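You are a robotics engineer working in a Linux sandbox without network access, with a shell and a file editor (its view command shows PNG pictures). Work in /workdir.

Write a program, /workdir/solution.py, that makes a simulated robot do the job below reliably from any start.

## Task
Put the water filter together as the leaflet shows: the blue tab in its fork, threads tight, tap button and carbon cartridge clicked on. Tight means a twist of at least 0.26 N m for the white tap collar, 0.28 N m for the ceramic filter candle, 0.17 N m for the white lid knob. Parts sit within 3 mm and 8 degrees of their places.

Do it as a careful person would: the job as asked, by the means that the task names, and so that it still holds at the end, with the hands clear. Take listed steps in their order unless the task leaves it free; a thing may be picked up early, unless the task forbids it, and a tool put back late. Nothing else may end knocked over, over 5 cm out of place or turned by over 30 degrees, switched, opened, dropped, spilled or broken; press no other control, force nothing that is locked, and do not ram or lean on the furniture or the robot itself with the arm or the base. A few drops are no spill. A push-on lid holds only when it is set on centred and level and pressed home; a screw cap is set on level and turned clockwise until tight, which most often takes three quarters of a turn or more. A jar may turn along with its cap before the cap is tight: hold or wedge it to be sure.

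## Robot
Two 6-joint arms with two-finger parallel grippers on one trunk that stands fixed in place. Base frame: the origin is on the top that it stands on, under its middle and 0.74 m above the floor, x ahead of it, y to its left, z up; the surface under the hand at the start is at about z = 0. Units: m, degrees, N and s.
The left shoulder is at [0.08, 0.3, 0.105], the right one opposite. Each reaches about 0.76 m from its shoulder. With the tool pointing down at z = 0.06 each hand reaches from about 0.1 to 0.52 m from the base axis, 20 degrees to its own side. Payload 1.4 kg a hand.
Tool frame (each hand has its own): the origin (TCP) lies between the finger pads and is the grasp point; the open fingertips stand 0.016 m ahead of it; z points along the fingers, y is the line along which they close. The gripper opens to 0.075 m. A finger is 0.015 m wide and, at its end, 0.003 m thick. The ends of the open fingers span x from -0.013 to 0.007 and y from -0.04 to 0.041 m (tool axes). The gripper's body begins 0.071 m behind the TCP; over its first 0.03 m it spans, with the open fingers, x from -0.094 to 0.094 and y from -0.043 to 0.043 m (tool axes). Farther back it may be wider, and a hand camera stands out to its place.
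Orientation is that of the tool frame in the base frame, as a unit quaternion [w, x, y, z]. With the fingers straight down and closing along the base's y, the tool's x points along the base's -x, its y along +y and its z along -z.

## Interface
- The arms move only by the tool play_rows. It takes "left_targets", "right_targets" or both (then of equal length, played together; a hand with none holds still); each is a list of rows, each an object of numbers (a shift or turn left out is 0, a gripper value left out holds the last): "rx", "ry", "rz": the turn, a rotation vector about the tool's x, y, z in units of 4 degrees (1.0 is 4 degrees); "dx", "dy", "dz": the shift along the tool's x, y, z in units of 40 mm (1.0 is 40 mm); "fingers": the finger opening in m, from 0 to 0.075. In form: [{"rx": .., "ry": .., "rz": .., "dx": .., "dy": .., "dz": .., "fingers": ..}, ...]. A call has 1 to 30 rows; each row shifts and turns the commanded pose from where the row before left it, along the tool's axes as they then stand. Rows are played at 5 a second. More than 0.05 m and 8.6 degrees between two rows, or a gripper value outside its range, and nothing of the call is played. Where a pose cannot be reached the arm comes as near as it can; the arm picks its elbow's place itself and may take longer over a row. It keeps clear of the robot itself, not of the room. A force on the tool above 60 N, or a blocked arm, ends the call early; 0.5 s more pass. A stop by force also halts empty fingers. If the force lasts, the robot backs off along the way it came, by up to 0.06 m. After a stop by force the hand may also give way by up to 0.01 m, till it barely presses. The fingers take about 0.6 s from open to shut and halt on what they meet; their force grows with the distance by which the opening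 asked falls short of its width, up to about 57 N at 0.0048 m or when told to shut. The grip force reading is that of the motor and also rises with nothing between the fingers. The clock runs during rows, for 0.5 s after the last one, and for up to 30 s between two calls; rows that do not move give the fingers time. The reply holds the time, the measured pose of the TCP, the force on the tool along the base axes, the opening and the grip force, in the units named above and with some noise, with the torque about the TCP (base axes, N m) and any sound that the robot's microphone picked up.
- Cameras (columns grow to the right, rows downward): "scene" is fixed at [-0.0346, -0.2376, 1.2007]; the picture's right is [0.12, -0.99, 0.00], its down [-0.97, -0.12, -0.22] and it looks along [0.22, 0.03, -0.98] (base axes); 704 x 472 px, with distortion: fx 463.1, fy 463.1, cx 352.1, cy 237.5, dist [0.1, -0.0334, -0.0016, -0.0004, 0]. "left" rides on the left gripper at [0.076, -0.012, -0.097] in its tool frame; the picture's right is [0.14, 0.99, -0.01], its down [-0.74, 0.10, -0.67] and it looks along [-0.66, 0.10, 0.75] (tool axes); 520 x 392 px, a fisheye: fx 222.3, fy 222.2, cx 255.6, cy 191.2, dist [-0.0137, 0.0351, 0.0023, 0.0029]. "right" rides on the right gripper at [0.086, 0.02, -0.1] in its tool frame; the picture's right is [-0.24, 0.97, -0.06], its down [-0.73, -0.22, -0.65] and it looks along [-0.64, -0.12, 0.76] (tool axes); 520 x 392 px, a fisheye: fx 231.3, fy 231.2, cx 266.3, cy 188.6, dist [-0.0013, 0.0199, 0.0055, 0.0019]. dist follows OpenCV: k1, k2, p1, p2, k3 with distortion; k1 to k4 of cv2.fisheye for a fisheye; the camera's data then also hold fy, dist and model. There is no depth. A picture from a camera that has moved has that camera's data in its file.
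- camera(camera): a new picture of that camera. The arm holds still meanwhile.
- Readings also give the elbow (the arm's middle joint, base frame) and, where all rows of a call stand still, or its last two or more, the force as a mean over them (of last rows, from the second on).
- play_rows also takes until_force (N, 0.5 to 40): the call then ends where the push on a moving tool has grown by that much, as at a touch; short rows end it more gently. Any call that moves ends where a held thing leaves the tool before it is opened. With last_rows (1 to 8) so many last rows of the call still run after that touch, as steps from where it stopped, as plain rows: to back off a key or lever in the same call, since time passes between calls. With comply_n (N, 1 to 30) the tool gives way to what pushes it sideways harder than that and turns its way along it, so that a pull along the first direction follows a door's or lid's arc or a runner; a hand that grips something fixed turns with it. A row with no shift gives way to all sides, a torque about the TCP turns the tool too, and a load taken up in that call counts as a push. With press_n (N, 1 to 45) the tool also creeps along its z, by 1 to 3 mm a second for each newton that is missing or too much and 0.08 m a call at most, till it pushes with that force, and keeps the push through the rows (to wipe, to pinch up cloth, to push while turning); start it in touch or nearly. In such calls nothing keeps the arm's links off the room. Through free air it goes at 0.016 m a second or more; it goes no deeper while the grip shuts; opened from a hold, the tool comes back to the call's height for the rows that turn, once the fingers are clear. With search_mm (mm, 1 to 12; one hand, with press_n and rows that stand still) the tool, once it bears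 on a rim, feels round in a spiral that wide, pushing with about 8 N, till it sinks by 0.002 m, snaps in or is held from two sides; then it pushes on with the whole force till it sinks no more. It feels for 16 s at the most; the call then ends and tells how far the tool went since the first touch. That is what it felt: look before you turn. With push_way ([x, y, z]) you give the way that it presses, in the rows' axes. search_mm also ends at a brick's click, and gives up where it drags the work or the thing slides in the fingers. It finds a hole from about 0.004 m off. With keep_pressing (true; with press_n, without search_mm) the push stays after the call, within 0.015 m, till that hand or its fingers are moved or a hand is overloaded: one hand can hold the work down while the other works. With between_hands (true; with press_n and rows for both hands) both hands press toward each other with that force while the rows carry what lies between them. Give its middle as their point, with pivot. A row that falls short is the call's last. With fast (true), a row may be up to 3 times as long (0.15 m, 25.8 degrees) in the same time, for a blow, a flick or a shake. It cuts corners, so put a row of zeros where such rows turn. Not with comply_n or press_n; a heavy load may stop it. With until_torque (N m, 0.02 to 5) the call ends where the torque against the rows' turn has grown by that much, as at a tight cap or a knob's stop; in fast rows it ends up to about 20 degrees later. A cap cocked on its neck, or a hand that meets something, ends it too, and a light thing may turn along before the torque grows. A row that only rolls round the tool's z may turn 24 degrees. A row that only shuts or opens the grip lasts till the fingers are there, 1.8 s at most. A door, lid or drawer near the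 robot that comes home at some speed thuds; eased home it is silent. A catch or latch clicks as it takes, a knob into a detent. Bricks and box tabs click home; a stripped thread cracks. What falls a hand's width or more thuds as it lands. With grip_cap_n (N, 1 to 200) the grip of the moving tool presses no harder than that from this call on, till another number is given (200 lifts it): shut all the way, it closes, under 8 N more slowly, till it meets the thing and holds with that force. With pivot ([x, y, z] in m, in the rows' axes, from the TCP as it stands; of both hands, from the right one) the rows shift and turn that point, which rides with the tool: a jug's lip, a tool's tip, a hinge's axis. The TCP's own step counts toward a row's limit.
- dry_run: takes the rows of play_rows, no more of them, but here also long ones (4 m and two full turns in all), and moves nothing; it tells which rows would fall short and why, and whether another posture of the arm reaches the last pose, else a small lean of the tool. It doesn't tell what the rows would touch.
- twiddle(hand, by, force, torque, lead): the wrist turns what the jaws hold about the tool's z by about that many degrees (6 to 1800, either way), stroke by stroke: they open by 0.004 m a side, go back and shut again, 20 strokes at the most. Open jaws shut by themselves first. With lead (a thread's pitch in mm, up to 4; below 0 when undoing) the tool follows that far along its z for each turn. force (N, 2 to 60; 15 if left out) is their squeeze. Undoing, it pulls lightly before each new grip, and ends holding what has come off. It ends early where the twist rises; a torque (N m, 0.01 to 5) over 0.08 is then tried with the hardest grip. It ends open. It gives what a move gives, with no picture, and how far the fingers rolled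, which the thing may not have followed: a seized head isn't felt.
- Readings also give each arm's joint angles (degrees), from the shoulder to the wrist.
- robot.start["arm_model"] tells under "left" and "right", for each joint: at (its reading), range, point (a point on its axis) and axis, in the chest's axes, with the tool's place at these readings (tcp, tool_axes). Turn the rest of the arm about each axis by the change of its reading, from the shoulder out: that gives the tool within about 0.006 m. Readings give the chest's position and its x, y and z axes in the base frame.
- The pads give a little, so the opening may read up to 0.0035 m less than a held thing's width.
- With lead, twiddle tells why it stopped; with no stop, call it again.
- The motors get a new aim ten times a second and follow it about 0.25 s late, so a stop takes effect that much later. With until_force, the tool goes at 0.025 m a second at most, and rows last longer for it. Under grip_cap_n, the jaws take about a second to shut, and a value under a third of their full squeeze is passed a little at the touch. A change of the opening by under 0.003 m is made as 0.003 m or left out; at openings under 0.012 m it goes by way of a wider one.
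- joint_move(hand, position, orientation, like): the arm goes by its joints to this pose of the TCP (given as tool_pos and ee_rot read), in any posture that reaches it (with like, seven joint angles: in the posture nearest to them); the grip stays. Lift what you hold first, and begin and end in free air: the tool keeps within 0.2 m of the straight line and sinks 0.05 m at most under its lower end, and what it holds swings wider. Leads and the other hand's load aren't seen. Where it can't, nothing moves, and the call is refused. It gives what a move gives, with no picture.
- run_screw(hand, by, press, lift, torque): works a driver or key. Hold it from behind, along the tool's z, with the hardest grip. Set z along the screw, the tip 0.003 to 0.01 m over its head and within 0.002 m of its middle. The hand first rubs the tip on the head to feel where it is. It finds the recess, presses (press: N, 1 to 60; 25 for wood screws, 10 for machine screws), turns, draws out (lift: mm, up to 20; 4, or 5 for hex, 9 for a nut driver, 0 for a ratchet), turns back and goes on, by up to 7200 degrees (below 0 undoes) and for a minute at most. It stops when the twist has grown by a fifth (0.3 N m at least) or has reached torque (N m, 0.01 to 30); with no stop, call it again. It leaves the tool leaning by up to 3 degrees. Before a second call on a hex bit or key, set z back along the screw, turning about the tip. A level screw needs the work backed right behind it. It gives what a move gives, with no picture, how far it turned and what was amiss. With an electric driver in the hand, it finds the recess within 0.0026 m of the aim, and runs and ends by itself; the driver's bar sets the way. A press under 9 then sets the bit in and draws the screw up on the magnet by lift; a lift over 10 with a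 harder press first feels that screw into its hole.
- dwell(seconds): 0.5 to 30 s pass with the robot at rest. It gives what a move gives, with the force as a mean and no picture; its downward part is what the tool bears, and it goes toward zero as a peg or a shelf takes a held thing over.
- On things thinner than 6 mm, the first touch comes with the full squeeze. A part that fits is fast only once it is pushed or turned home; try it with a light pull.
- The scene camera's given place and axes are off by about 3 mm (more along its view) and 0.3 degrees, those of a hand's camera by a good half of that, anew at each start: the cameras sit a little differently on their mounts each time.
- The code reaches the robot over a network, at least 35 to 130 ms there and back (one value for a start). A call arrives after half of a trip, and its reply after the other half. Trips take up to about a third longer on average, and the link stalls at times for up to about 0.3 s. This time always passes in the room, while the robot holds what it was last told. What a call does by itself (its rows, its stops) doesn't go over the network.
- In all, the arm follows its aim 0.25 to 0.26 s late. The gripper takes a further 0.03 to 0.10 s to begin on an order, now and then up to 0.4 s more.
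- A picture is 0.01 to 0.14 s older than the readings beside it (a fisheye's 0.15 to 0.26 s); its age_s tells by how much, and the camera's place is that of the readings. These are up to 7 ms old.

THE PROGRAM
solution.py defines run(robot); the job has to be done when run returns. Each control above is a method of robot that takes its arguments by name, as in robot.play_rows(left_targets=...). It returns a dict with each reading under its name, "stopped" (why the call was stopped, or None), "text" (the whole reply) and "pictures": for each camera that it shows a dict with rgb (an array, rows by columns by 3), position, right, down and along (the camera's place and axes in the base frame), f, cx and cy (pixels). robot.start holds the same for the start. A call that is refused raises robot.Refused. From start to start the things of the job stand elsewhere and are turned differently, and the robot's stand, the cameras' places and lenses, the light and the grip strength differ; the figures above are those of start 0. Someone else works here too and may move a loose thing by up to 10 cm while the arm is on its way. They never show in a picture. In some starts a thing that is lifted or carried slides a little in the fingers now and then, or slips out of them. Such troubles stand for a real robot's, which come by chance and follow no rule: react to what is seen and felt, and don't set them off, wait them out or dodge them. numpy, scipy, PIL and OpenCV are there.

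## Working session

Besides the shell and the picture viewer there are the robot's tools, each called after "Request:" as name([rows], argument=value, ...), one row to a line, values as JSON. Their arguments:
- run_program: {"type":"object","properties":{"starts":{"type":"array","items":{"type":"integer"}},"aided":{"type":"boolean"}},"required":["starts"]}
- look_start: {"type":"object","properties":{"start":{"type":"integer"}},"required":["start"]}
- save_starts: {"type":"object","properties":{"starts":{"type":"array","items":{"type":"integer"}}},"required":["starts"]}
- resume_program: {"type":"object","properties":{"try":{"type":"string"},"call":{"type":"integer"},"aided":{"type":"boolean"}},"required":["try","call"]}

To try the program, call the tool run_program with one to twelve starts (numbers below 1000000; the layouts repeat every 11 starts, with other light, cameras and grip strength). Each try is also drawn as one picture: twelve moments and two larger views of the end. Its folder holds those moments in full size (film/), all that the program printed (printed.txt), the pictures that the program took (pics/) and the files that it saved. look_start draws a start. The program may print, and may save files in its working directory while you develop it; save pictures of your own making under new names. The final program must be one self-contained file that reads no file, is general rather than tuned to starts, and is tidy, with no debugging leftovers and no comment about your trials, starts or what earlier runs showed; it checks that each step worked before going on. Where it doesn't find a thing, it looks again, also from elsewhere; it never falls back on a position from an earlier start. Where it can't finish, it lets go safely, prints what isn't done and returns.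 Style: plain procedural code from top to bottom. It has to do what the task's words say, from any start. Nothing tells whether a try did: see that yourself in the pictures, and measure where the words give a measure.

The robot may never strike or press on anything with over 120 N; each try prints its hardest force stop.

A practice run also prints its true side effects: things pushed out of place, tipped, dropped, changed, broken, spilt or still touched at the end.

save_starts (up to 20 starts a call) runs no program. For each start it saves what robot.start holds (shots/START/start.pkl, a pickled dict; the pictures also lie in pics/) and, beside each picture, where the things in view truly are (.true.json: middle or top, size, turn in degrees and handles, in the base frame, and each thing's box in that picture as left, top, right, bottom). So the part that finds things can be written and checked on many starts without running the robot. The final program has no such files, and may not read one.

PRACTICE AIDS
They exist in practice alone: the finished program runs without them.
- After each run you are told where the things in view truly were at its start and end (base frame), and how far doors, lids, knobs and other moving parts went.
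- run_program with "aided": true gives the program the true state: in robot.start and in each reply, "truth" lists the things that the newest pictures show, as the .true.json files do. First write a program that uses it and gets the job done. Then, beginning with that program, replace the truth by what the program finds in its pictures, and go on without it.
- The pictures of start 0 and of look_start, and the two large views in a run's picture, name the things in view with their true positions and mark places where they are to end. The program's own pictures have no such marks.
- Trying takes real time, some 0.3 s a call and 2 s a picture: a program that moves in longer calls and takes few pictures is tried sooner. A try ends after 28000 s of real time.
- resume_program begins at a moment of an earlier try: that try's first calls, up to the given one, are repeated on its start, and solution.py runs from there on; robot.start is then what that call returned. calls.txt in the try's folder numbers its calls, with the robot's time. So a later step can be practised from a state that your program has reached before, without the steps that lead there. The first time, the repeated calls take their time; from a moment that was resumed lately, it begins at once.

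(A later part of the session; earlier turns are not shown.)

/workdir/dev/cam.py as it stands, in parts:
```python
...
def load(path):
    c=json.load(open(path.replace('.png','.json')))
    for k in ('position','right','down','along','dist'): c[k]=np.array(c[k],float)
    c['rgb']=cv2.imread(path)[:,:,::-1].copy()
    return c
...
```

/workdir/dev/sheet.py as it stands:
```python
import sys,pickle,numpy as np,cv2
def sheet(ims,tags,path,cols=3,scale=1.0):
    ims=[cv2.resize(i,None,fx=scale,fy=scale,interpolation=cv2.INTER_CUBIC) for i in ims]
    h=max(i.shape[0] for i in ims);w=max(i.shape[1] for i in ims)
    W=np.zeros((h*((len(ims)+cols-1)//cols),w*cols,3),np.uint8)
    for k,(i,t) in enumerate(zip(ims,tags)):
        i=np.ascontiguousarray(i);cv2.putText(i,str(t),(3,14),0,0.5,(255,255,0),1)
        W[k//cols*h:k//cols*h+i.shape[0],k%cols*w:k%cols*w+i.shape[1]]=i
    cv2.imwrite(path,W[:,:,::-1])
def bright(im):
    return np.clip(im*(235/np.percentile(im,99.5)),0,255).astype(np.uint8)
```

View /tmp/m0.png

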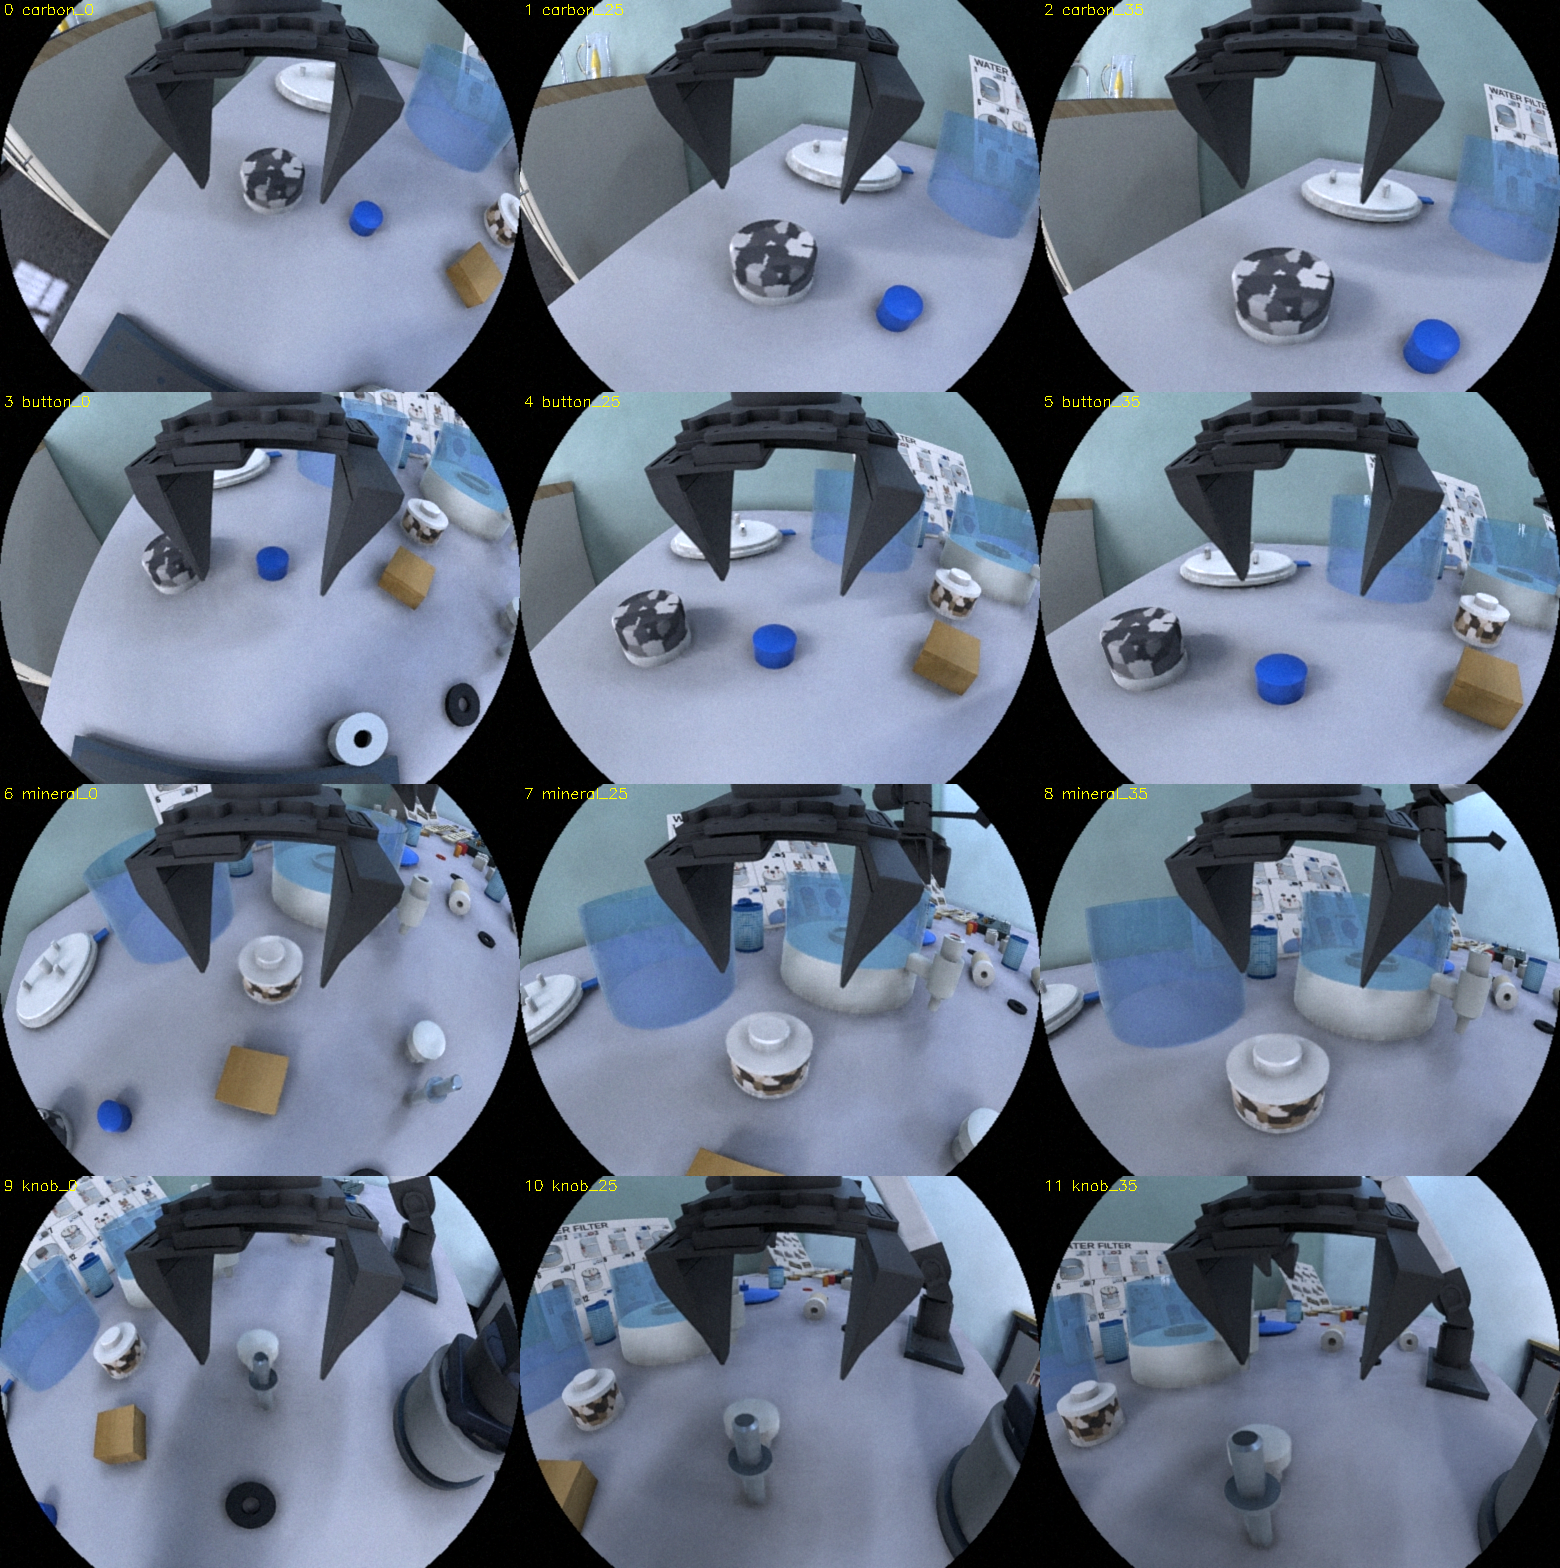

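View /tmp/m1.png

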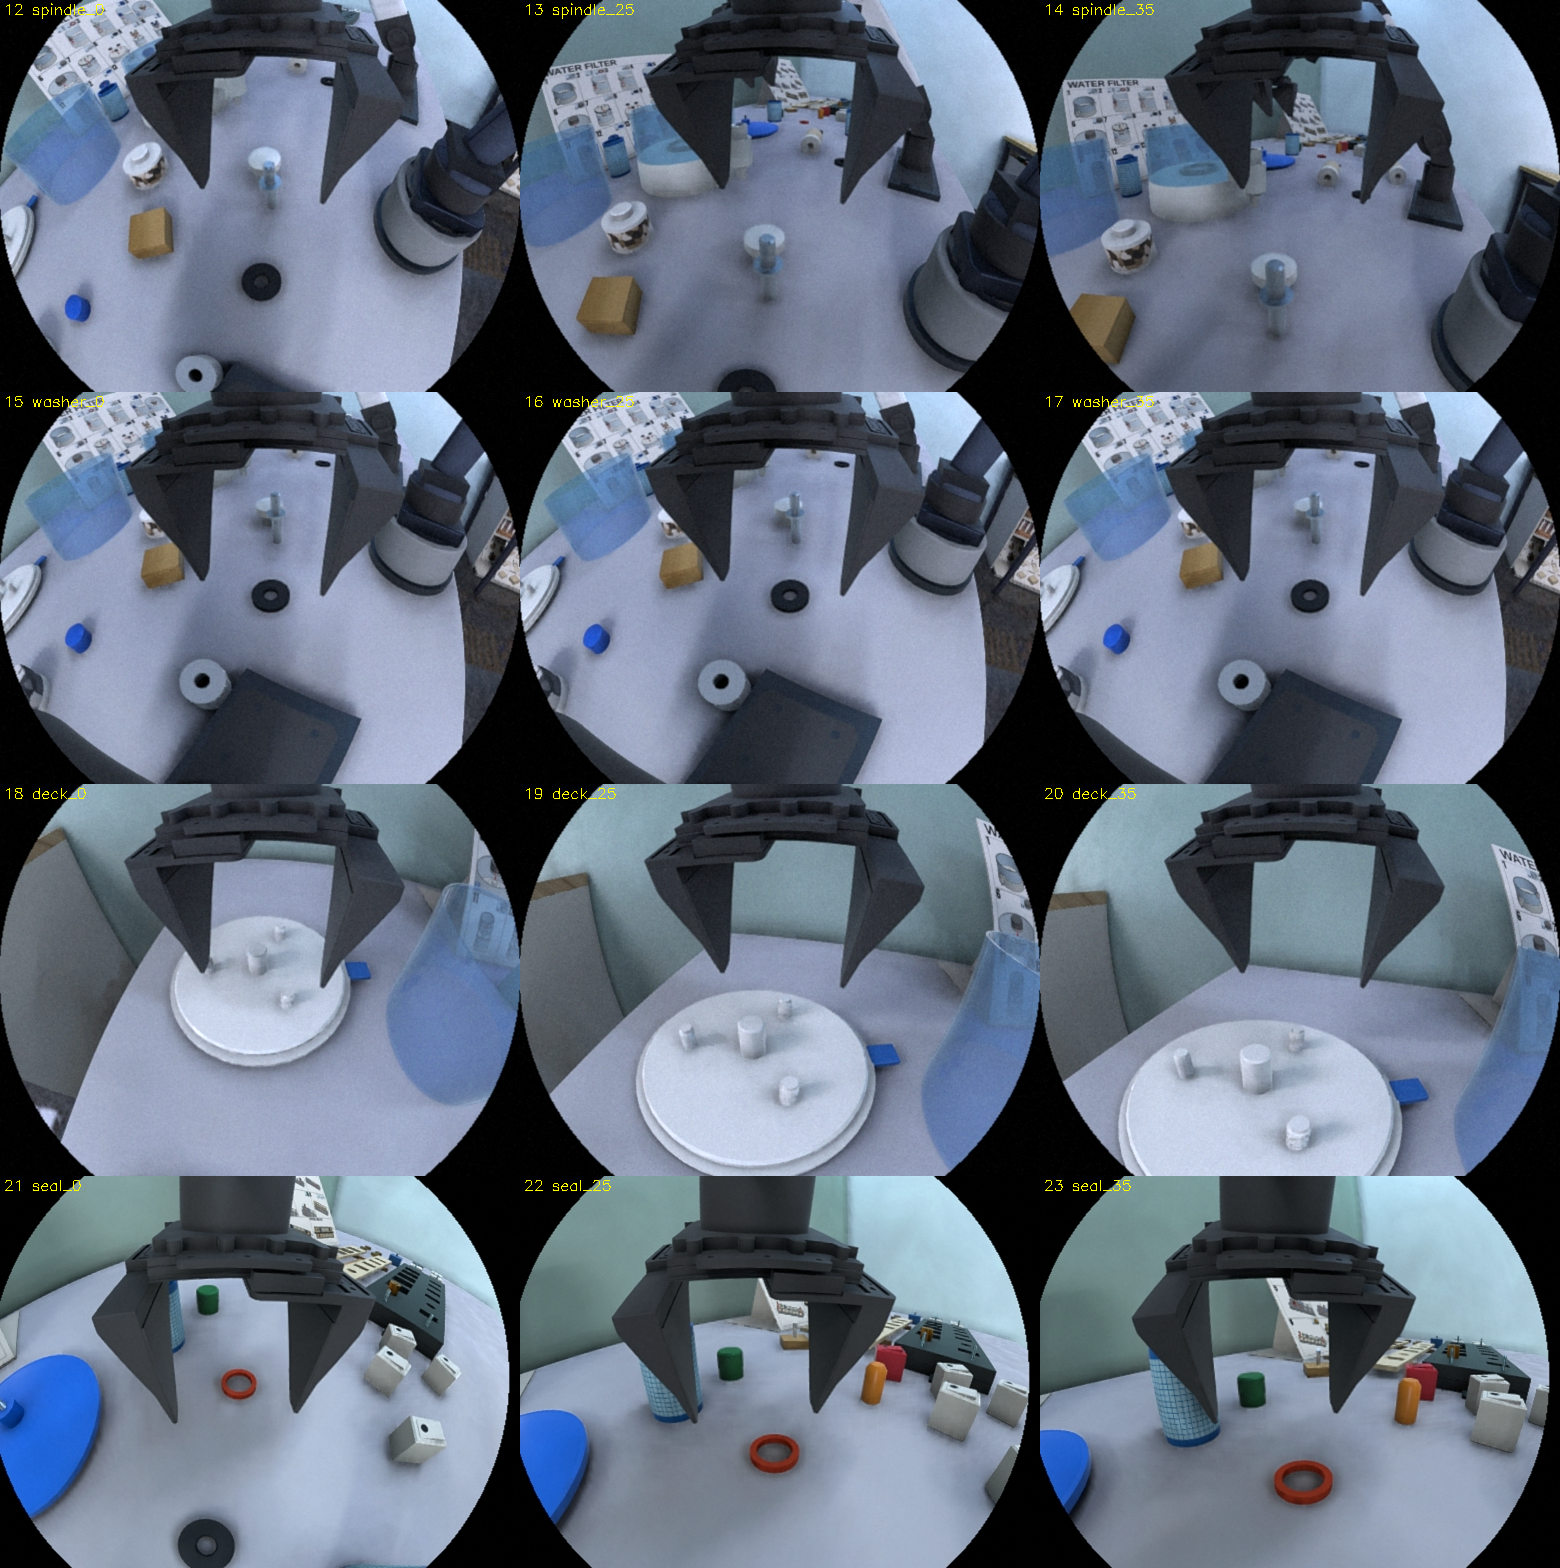

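View /tmp/m2.png

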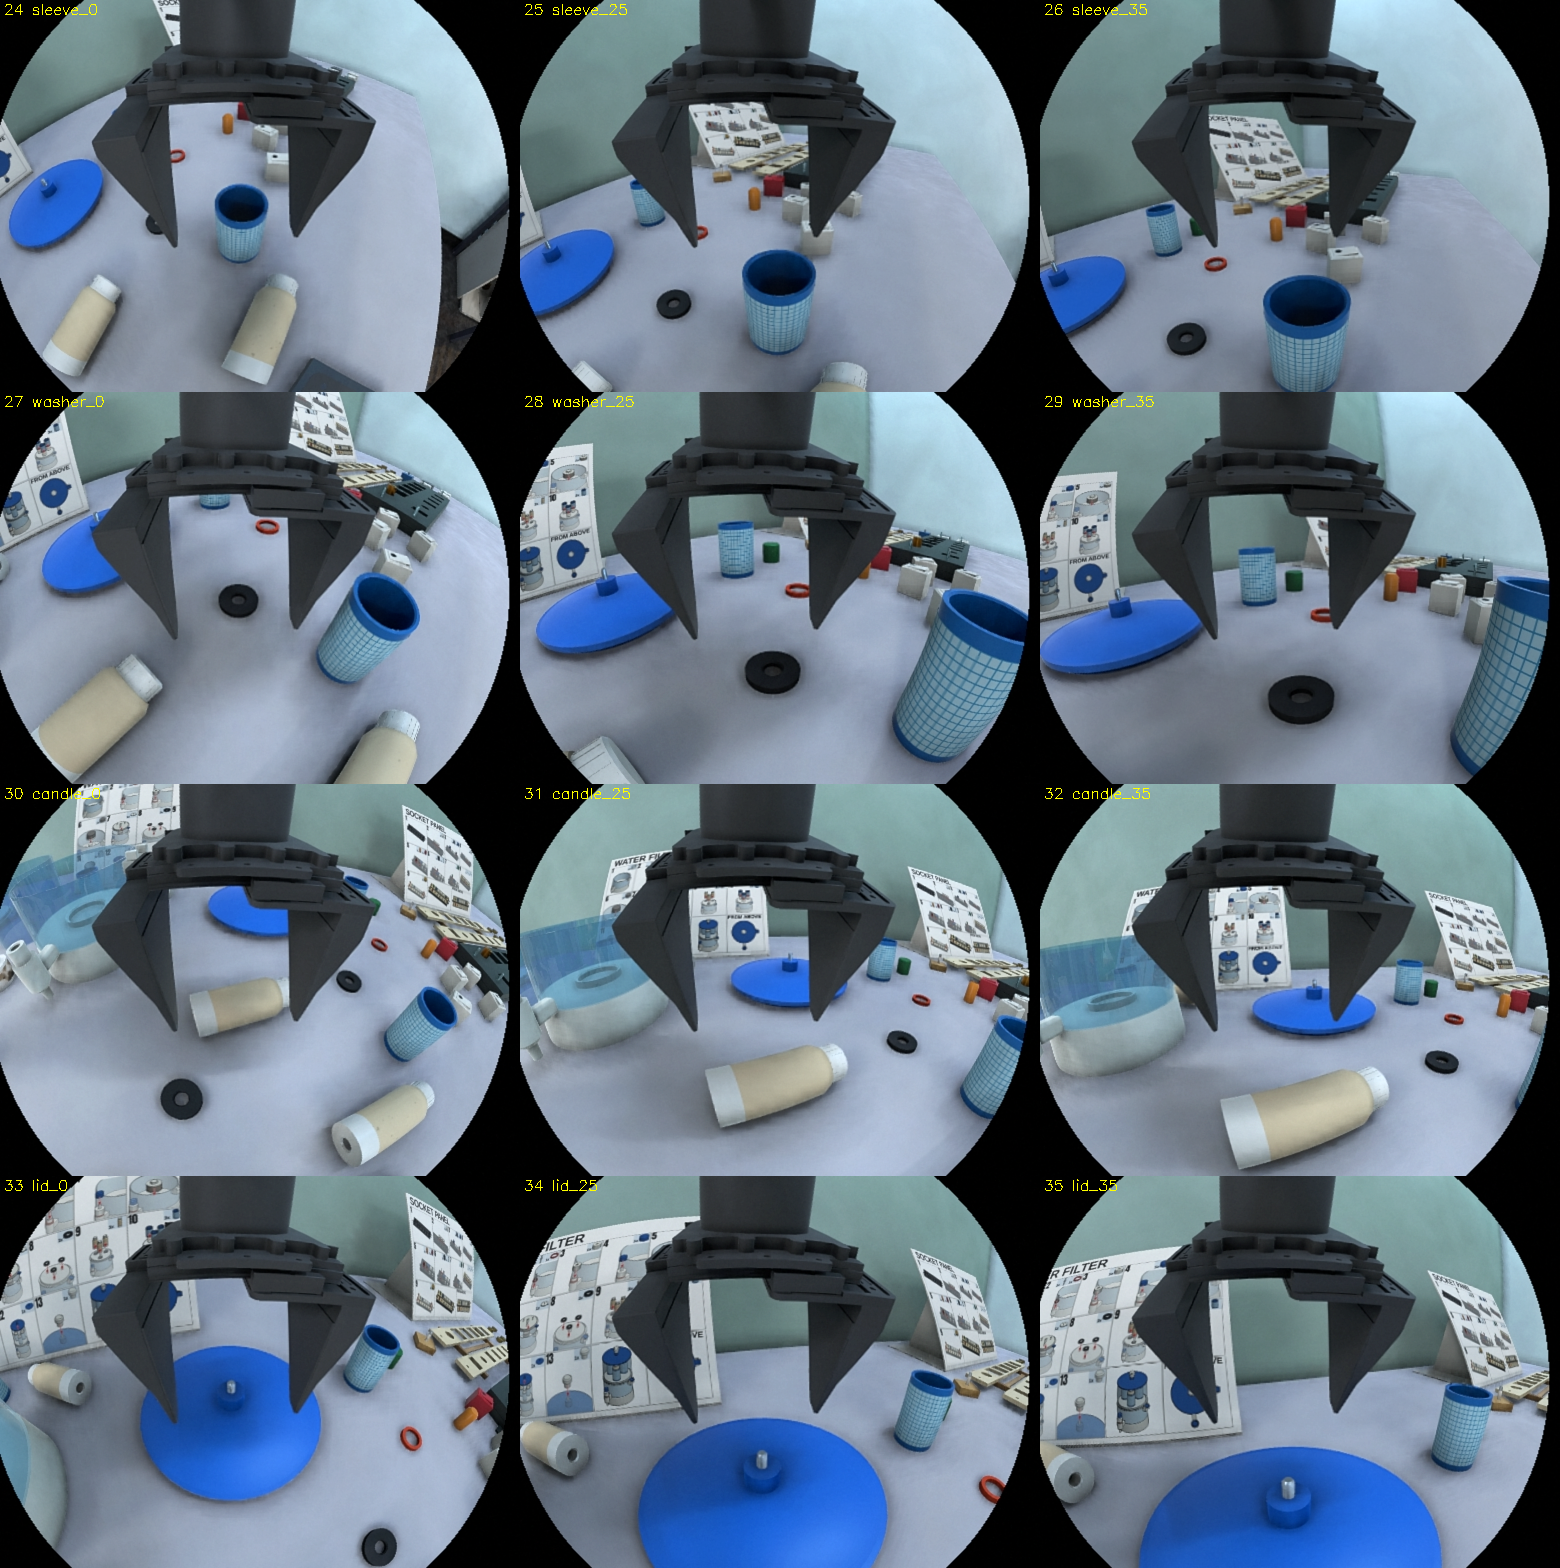

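View /tmp/m3.png

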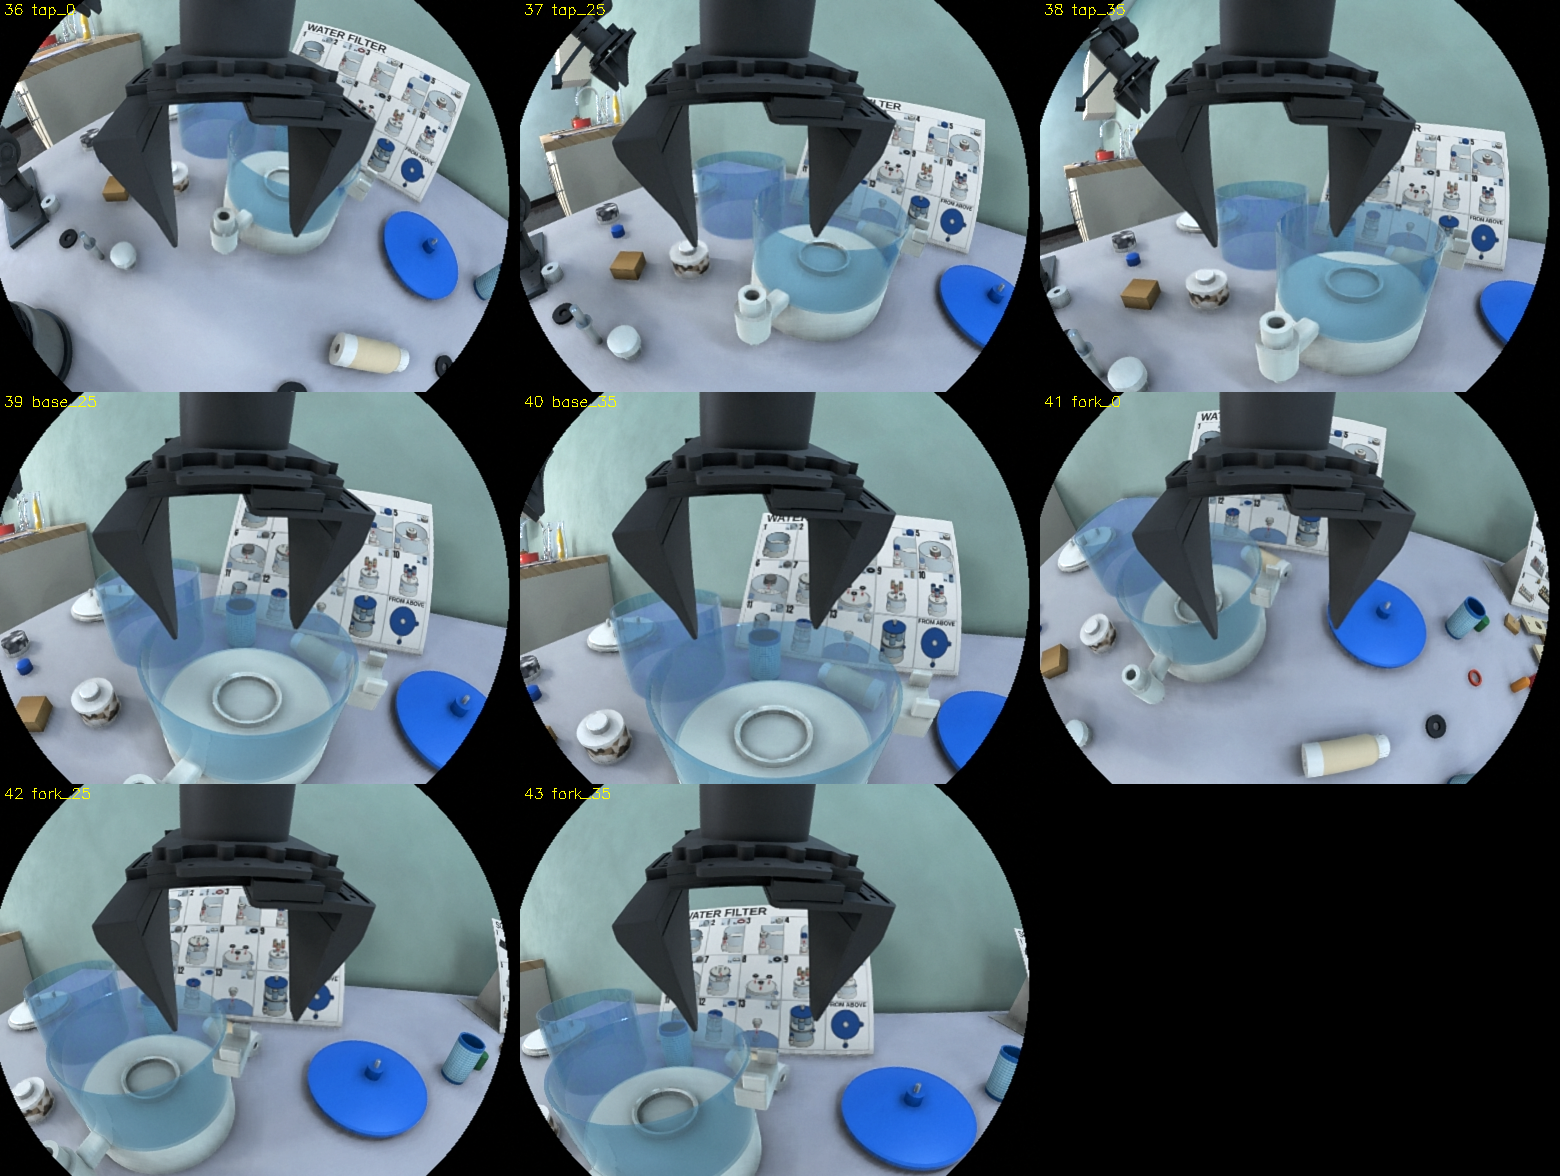

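```bash
cd /workdir; grep -i "STOP\|skip\|unreach" runs/006_start1/printed.txt | cut -c1-300; cat runs/006_start1/calls.txt | tail -3; ls runs/006_start1/film; python3 -c "
from PIL import Image
print(Image.open('runs/006_start1/film/00_0s.png').size)"
```

```text
STOP None 0]]
STOP None 0]]
STOP None 0]]
skip base 0
167 152.4 s camera
168 153.4 s play_rows
169 155.6 s play_rows
00_0s.png
01_11s.png
02_28s.png
03_39s.png
04_51s.png
05_68s.png
06_80s.png
07_97s.png
08_109s.png
09_121s.png
10_142s.png
11_156s.png
(640, 400)
```

```bash
cd /workdir; python3 -c "
import sys; sys.path.insert(0,'dev')
from sheet import *
L=pickle.load(open('runs/006_start1/log.pkl','rb'))
C=[(2,243,296,65),(5,241,287,40),(8,238,300,65),(11,215,310,75),(38,238,345,55),(38,82,362,40),(3,358,347,45),(23,263,306,40),(29,261,307,45),(26,267,330,65),(35,249,325,45),(20,240,305,75),(32,265,330,95),(30,385,340,65),(43,238,295,50),(40,253,340,60)]
ims=[]
for i,x,y,r in C:
    im=list(L[i]['pictures'].values())[0]['rgb'][::-1,::-1]
    im=cv2.copyMakeBorder(im,100,100,100,100,cv2.BORDER_CONSTANT)[y+100-r:y+100+r,x+100-r:x+100+r]
    ims.append(cv2.resize(bright(im),(380,380),interpolation=cv2.INTER_CUBIC))
sheet(ims,[c[0] for c in C],'/tmp/m0.png',4)
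"
```

```text
(no output)
```

View /tmp/m0.png

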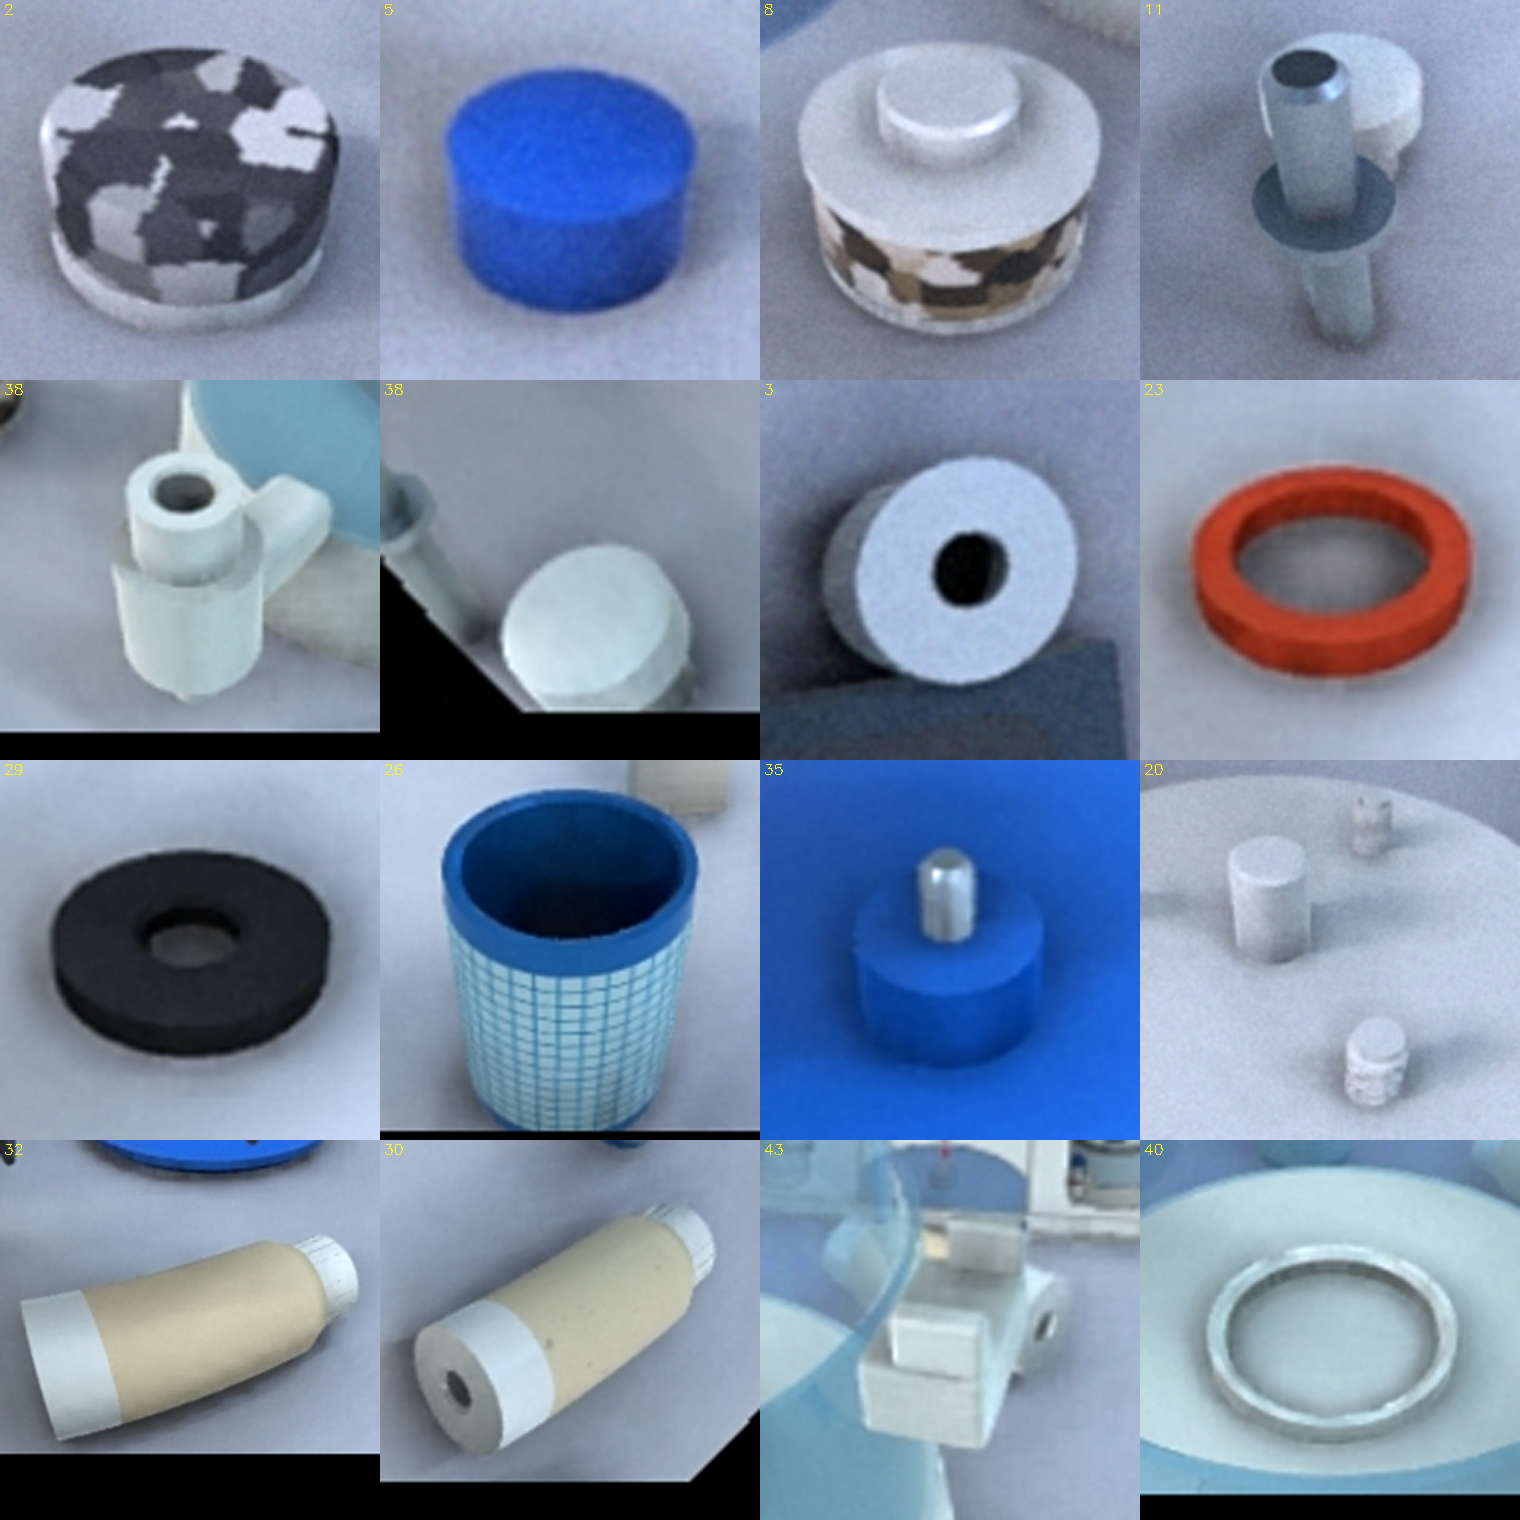

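```bash
mkdir -p /workdir/src; cd /workdir; cat > src/a_geom.py <<'E'
"""Puts the water filter together in the leaflet's order."""
import cv2
import numpy as np
from scipy import ndimage
from scipy.spatial import ConvexHull
from scipy.spatial.transform import Rotation

MM = 0.001
UP = np.array([0.0, 0.0, 1.0])


# ---------------------------------------------------------------- poses (4 x 4 matrices)

def shift(x=0.0, y=0.0, z=0.0):
    pose = np.eye(4)
    pose[:3, 3] = x, y, z
    return pose


def turn(x=0.0, y=0.0, z=0.0):
    """The turn with this rotation vector, in degrees."""
    pose = np.eye(4)
    pose[:3, :3] = cv2.Rodrigues(np.radians([float(x), float(y), float(z)]))[0]
    return pose


def turn_of(pose):
    return Rotation.from_matrix(pose[:3, :3]).as_rotvec(degrees=True)


def inv(pose):
    back = np.eye(4)
    back[:3, :3] = pose[:3, :3].T
    back[:3, 3] = -pose[:3, :3].T @ pose[:3, 3]
    return back


def apply(pose, points):
    return np.asarray(points, float) @ pose[:3, :3].T + pose[:3, 3]


def norm(vectors):
    return np.linalg.norm(vectors, axis=-1)


def wrap(degrees):
    return (degrees + 180.0) % 360.0 - 180.0


def bearing(vector):
    return np.degrees(np.arctan2(vector[1], vector[0]))


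def lean(pose):
    return np.degrees(np.arccos(np.clip(pose[2, 2], -1, 1)))
E
cat > dev/base.py <<'E'
import sys,glob,pickle,json,time,os
for f in sorted(glob.glob('/workdir/src/[a-c]_*.py')): exec(compile(open(f).read(),f,'exec'))
np.set_printoptions(precision=4,suppress=True,linewidth=160)
sys.path.insert(0,'/workdir/dev')
from sheet import sheet,bright
E
cat > src/b_vision.py <<'E'


# ---------------------------------------------------------------- cameras and edge fitting

def to_pixels(view, points):
    """Pixels of points that are given in the camera's axes."""
    k = view["dist"]
    x, y, z = points[..., 0], points[..., 1], points[..., 2]
    if view["model"] == "fisheye":
        r = np.hypot(x, y) + 1e-12
        a = np.minimum(np.arctan2(r, z), 1.5)
        gain = a * (1 + a ** 2 * (k[0] + a ** 2 * (k[1] + a ** 2 * (k[2] + a ** 2 * k[3])))) / r
        u, v = x * gain, y * gain
    else:
        x, y = x / z, y / z
        r2 = np.minimum(x * x + y * y, 2.0)
        gain = 1 + r2 * (k[0] + r2 * (k[1] + r2 * k[4]))
        u = x * gain + 2 * k[2] * x * y + k[3] * (r2 + 2 * x * x)
        v = y * gain + k[2] * (r2 + 2 * y * y) + 2 * k[3] * x * y
    return np.stack([view["f"] * u + view["cx"], view["fy"] * v + view["cy"]], -1)


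def sample(image, pixels):
    flat = pixels.reshape(-1, pixels.shape[-2], 2).astype(np.float32)
    values = cv2.remap(image, flat, None, cv2.INTER_LINEAR)
    return values.reshape(pixels.shape[:-1] + image.shape[2:])


def prepare(picture):
    """A view: the picture with its camera's pose, its valid area and its edge directions."""
    view = {key: picture[key] for key in ("rgb", "f", "fy", "cx", "cy", "dist", "model")}
    pose = shift(*picture["position"])
    axes = np.array([picture["right"], picture["down"], picture["along"]]).T
    pose[:3, :3] = Rotation.from_matrix(axes).as_matrix()
    rgb = picture["rgb"].astype(np.float32)
    valid = np.ones(rgb.shape[:2], np.uint8)
    if view["model"] == "fisheye":
        v, u = np.indices(valid.shape)
        radius = np.hypot(u - view["cx"], v - view["cy"])
        lit = cv2.blur(rgb.max(2), (3, 3)) > 25
        valid = (radius < np.percentile(radius[lit], 99.9) - 5).astype(np.uint8)
    valid[:3] = valid[-3:] = valid[:, :3] = valid[:, -3:] = 0
    rgb = rgb / np.percentile(rgb[valid > 0], 85, axis=0).astype(np.float32)
    grey = rgb.mean(2, keepdims=True)
    image = np.concatenate([grey, rgb - grey], 2)
    smooth = cv2.GaussianBlur(image, (0, 0), 1.0)
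    gx, gy = (cv2.Sobel(smooth, -1, *order, scale=0.125) for order in ((1, 0), (0, 1)))
    power = (gx * gx + gy * gy).sum(2)
    noise = max(float(np.sqrt(np.percentile(power[valid > 0], 35))), 0.002)
    field = np.stack([(gx * gx - gy * gy).sum(2), 2 * (gx * gy).sum(2)], -1)
    field *= (valid / (power + (3 * noise) ** 2))[..., None]
    view.update(pose=pose, rgb=rgb, image=image, valid=valid, noise=noise, field=field.astype(np.float32))
    return view


def lathe(profile, x=0.0, y=0.0, clear=False):
    """A body of revolution. profile: corners (radius, height, weight of that edge) in mm."""
    corners = np.array(profile, float)
    grid = np.zeros((int(corners[:, 1].max() * 8) + 3, int(corners[:, 0].max() * 8) + 3), np.uint8)
    cv2.fillPoly(grid, [np.round(corners[:, :2] * 8).astype(np.int32)], 1)
    return {"corners": corners, "at": np.array([x, y, 0.0]), "clear": clear,
            "grid": cv2.erode(grid, np.ones((4, 4), np.uint8), borderValue=1)}


def hull(corners, weight=1.0):
    """A convex body with these corners (mm); its sharp edges count with this weight."""
    corners = np.array(corners, float)
    body = ConvexHull(corners)
    lines = []
    for i, face in enumerate(body.simplices):
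        for k, j in enumerate(body.neighbors[i]):
            if j > i and body.equations[i, :3] @ body.equations[j, :3] < 0.9 and weight:
                lines.append(corners[np.delete(face, k)])
    return {"planes": body.equations, "points": corners, "lines": lines, "weight": weight, "clear": False}


def box(xs, ys, zs, weight=1.0):
    return hull([(x, y, z) for x in xs for y in ys for z in zs], weight)


def inside(shape, points):
    """Which points (mm, in the shape's axes) lie in one of its opaque bodies."""
    hit = np.zeros(points.shape[:-1], bool)
    for body in shape:
        if body["clear"]:
            continue
        if "planes" in body:
            near = np.all((points > body["points"].min(0)) & (points < body["points"].max(0)), -1)
            hit[near] |= np.all(points[near] @ body["planes"][:, :3].T + body["planes"][:, 3] < -0.2, -1)
        else:
            rows, columns = body["grid"].shape
            local = points - body["at"]
            column = np.minimum(np.hypot(local[..., 0], local[..., 1]) * 8 + 0.5, columns - 1).astype(int)
            row = np.clip(local[..., 2] * 8 + 0.5, -1, rows - 1).astype(int)
            hit |= (body["grid"][row, column] > 0) & (local[..., 2] > 0.2)
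    return hit


def outline(shape, eye, spacing):
    """Points on the shape's edges and flanks as seen from eye, with their directions and weights."""
    points, ways, weights = [], [], []

    def line(a, b, weight):
        count = int(norm(b - a) / spacing + 0.3)
        points.append(a + (np.arange(count)[:, None] + 0.5) / max(count, 1) * (b - a))
        ways.append(np.tile((b - a) / norm(b - a), (count, 1)))
        weights.append(np.full(count, weight))

    for body in shape:
        if "planes" in body:
            for a, b in body["lines"]:
                line(a, b, body["weight"])
            continue
        corners, local = body["corners"], eye - body["at"]
        facing = np.arctan2(local[1], local[0])
        for (r, z, weight), (r2, z2, _) in zip(corners, np.roll(corners, -1, 0)):
            if r > 0 and weight > 0:
                count = int(np.clip(2 * np.pi * r / spacing, 10, 120))
                a = facing + np.arange(count) * 2 * np.pi / count
                points.append(body["at"] + np.stack([r * np.cos(a), r * np.sin(a), z + 0 * a], 1))
                ways.append(np.stack([-np.sin(a), np.cos(a), 0 * a], 1))
                weights.append(np.full(count, weight))
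            if z - z2 > 0.5 and max(r, r2) > 0:
                cosine = (r + (r2 - r) * (local[2] - z) / (z2 - z)) / max(np.hypot(*local[:2]), 1e-6)
                for a in (facing + np.arccos(cosine) * side for side in (1, -1) if abs(cosine) < 1):
                    out = np.array([np.cos(a), np.sin(a), 0.0])
                    line(body["at"] + r * out + z * UP, body["at"] + r2 * out + z2 * UP, 1.0)
    return np.concatenate(points), np.concatenate(ways), np.concatenate(weights)


def hidden(shape, points, eye, length=150.0):
    steps = np.r_[0.7, 1.3, np.arange(2.0, 30.0, 1.2), np.arange(30.0, length, 2.5)]
    rays = (eye - points) / norm(eye - points)[:, None]
    return inside(shape, points[:, None] + rays[:, None] * steps[:, None]).any(1)


def visible_edges(view, shape, pose, scale, screens=(), pitch=3.5):
    """The shape's edges that the view shows; screens are (shape, pose, scale) that may hide them."""
    eye = apply(inv(pose), view["pose"][:3, 3]) / (scale * MM)
    points, ways, weights = outline(shape, eye, pitch * norm(eye) / view["f"])
    seen = ~hidden(shape, points, eye)
    points, ways, weights = points[seen] * scale * MM, ways[seen], weights[seen]
    seen = np.ones(len(points), bool)
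    for other, other_pose, other_scale in screens:
        local = apply(inv(other_pose) @ pose, points) / (other_scale * MM)
        other_eye = apply(inv(other_pose), view["pose"][:3, 3]) / (other_scale * MM)
        seen &= ~hidden(other, local, other_eye, min(norm(local - other_eye).max(initial=0) - 30, 320))
    return points[seen], ways[seen], weights[seen]


def project(view, pose, points, ways):
    """Pixels of these edge points and the edges' normals there."""
    frame = inv(view["pose"]) @ pose
    pixels = to_pixels(view, apply(frame, points))
    along = to_pixels(view, apply(frame, points + ways * 1e-4)) - pixels
    along /= norm(along)[:, None] + 1e-12
    return pixels, np.stack([-along[:, 1], along[:, 0]], 1)


def edge_scores(view, pixels, normals, weights):
    """How well edges at these pixels (last axis but one) agree with the picture: 0 by chance, 1 at best."""
    doubled = np.stack([normals[:, 0] ** 2 - normals[:, 1] ** 2, 2 * normals[:, 0] * normals[:, 1]], 1)
    return (sample(view["field"], pixels) * doubled * weights[:, None]).sum((-1, -2)) / (weights.sum() + 1e-9)


def edge_offsets(view, pixels, normals, reach):
    """For each point, how far along its normal the picture's edge lies, and how clear that edge is."""
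    across = np.arange(-reach - 1.5, reach + 1.51, 0.25)
    along = np.stack([normals[:, 1], -normals[:, 0]], 1)
    strip = sum(sample(view["image"], (pixels + along * t)[:, None] + normals[:, None] * across[:, None])
                for t in (-1.5, -0.5, 0.5, 1.5)) / 4
    slope = norm(ndimage.gaussian_filter1d(strip, 2.4, axis=1, order=1, mode="nearest")) * 4
    clear = slope ** 2 / (slope ** 2 + (4 * view["noise"]) ** 2)
    peak = (slope >= np.roll(slope, 1, 1)) & (slope > np.roll(slope, -1, 1)) & (np.abs(across) <= reach)
    merit = peak * np.sqrt(slope) * clear * np.exp(-0.5 * (across / (0.6 * reach)) ** 2)
    rows, best = np.arange(len(pixels)), np.clip(merit.argmax(1), 1, len(across) - 2)
    low, mid, high = slope[rows, best - 1], slope[rows, best], slope[rows, best + 1]
    offsets = across[best] + 0.125 * np.clip((high - low) / (2 * mid - low - high + 1e-12), -1, 1)
    valid = sample(view["valid"], pixels[None])[0] > 0
    return offsets, clear[rows, best] * peak[rows, best] * valid
E
cat > dev/shapes0.py <<'E'
# name -> list of (profile, x, y, clear)
PROF={
 'washer':[([(6.5,5,1),(17,5,1),(17,0,1),(6,0,1)],0,0,False)],
 'seal':[([(11,5,1),(15,5,1),(15,0,1),(11,0,1)],0,0,False)],
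 'button':[([(0,18,0),(7,17,0),(13.5,14.5,1),(13.5,0,1),(0,0,0)],0,0,False)],
 'collar':[([(5,20,1),(15.5,20,1),(15.5,0,1),(5,0,0)],0,0,False)],
 'sleeve':[([(20,69,1),(23,69,1),(23,62,1),(23,6,1),(23,0,1),(20,0,0)],0,0,False)],
 'carbon':[([(0,29,0),(25,29,0.3),(27.3,26.5,0.3),(27.3,6,1),(27.3,0,1),(0,0,0)],0,0,False)],
 'mineral':[([(0,40,0),(11,40,.5),(12,38.5,1),(12,29,1),(27.3,29,1),(27.3,25,1),(27.3,5,1),(27.3,0,1),(0,0,0)],0,0,False)],
 'spindle':[([(0,61,0),(3.3,61,1),(5,59,1),(5,37,1),(9.5,37,1),(9.5,34,1),(5.5,34,0),(5.5,0,1),(0,0,0)],0,0,False)],
 'lid':[([(0,47,0),(3,47,.5),(3.8,46,.5),(3.8,34,1),(12.5,34,1),(12.5,20,1),(87,12,1),(87,8,1),(80,8,0),(80,0,.5),(0,0,0)],0,0,False)],
 'deck':[([(0,45,0),(8,45,1),(8,20,1),(80,20,1),(80,14,.5),(87,14,1),(87,9,1),(80,9,0),(80,0,.5),(0,0,0)],0,0,False)],
 'tank':[([(81,116,1),(84,116,1),(84,0,1),(81,0,0)],0,0,True)],
 'base':[([(0,45,0),(28,45,1),(28,50,1),(32,50,1),(32,45,1),(84,45,1),(84,0,1),(0,0,0)],0,0,False),([(81,120,1),(84,120,1),(84,45,0),(81,45,0)],0,0,True),
   ([(5.5,88,1),(10.5,88,1),(10.5,68,1),(15.5,68,1),(15.5,30,1),(5.5,30,0)],0,-126.5,False)],
}
NAMES={'filter base':'base','red tap seal':'seal','tap spindle':'spindle','mineral stone cartridge':'mineral','candle deck':'deck','black rubber washer':'washer','blue mesh sleeve':'sleeve','clear upper tank':'tank','blue filter lid':'lid','white tap collar':'collar','blue tap button':'button','black carbon cartridge':'carbon','ceramic filter candle':'candle','white lid knob':'knob'}
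def mk(n,P=PROF): return [lathe(*b) for b in P[n]]
def truepose(t):
    n=NAMES[t['name']];c=np.array(t['centre']);z=(t['foot_top_z'][0]+t['foot_top_z'][1]+2*c[2])/4-t['size'][2]/2
    T=shift(c[0],c[1],t['foot_top_z'][0])@turn(z=t['yaw'])
    if n=='base': s=t['size'][1]/0.226;T=T@shift(-0.0115*s,0.029*s)
    if n=='deck': s=t['size'][1]/0.174;T=T@shift(-0.012*s,0)
    return T
def overlay(view,items,z=2):
    im=cv2.resize(np.clip(view['rgb']*170,0,255).astype(np.uint8),None,fx=z,fy=z,interpolation=cv2.INTER_CUBIC)
    for px,col in items:
        for u in px: cv2.circle(im,tuple(np.round(((u+.5)*z-.5)*8).astype(int).tolist()),max(4,z*2),col,-1,cv2.LINE_AA,3)
    return im
E
cat > /tmp/t.py <<'E'
exec(open('/workdir/dev/base.py').read());exec(open('/workdir/dev/shapes0.py').read())
L=pickle.load(open('runs/006_start1/log.pkl','rb'))
ims=[]
for i in [4,7,19,25,34,38]:
    v=prepare(list(L[i]['pictures'].values())[0]);items=[]
    for t in L[i]['truth']:
        n=NAMES[t['name']]
        if n not in PROF: continue
        T=truepose(t);p,w,g=visible_edges(v,mk(n),T,1.0)
        items.append((project(v,T,p,w)[0],(255,0,0)))
    ims.append(overlay(v,items,1)[::-1,::-1]);print(v['noise'])
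sheet(ims,range(9),'/tmp/m0.png',3)
E
python3 /tmp/t.py
```

```text
0.005746468435972929
0.006786965765058994
0.005310766398906708
0.00283109862357378
0.003693773178383708
0.0043425969779491425
```

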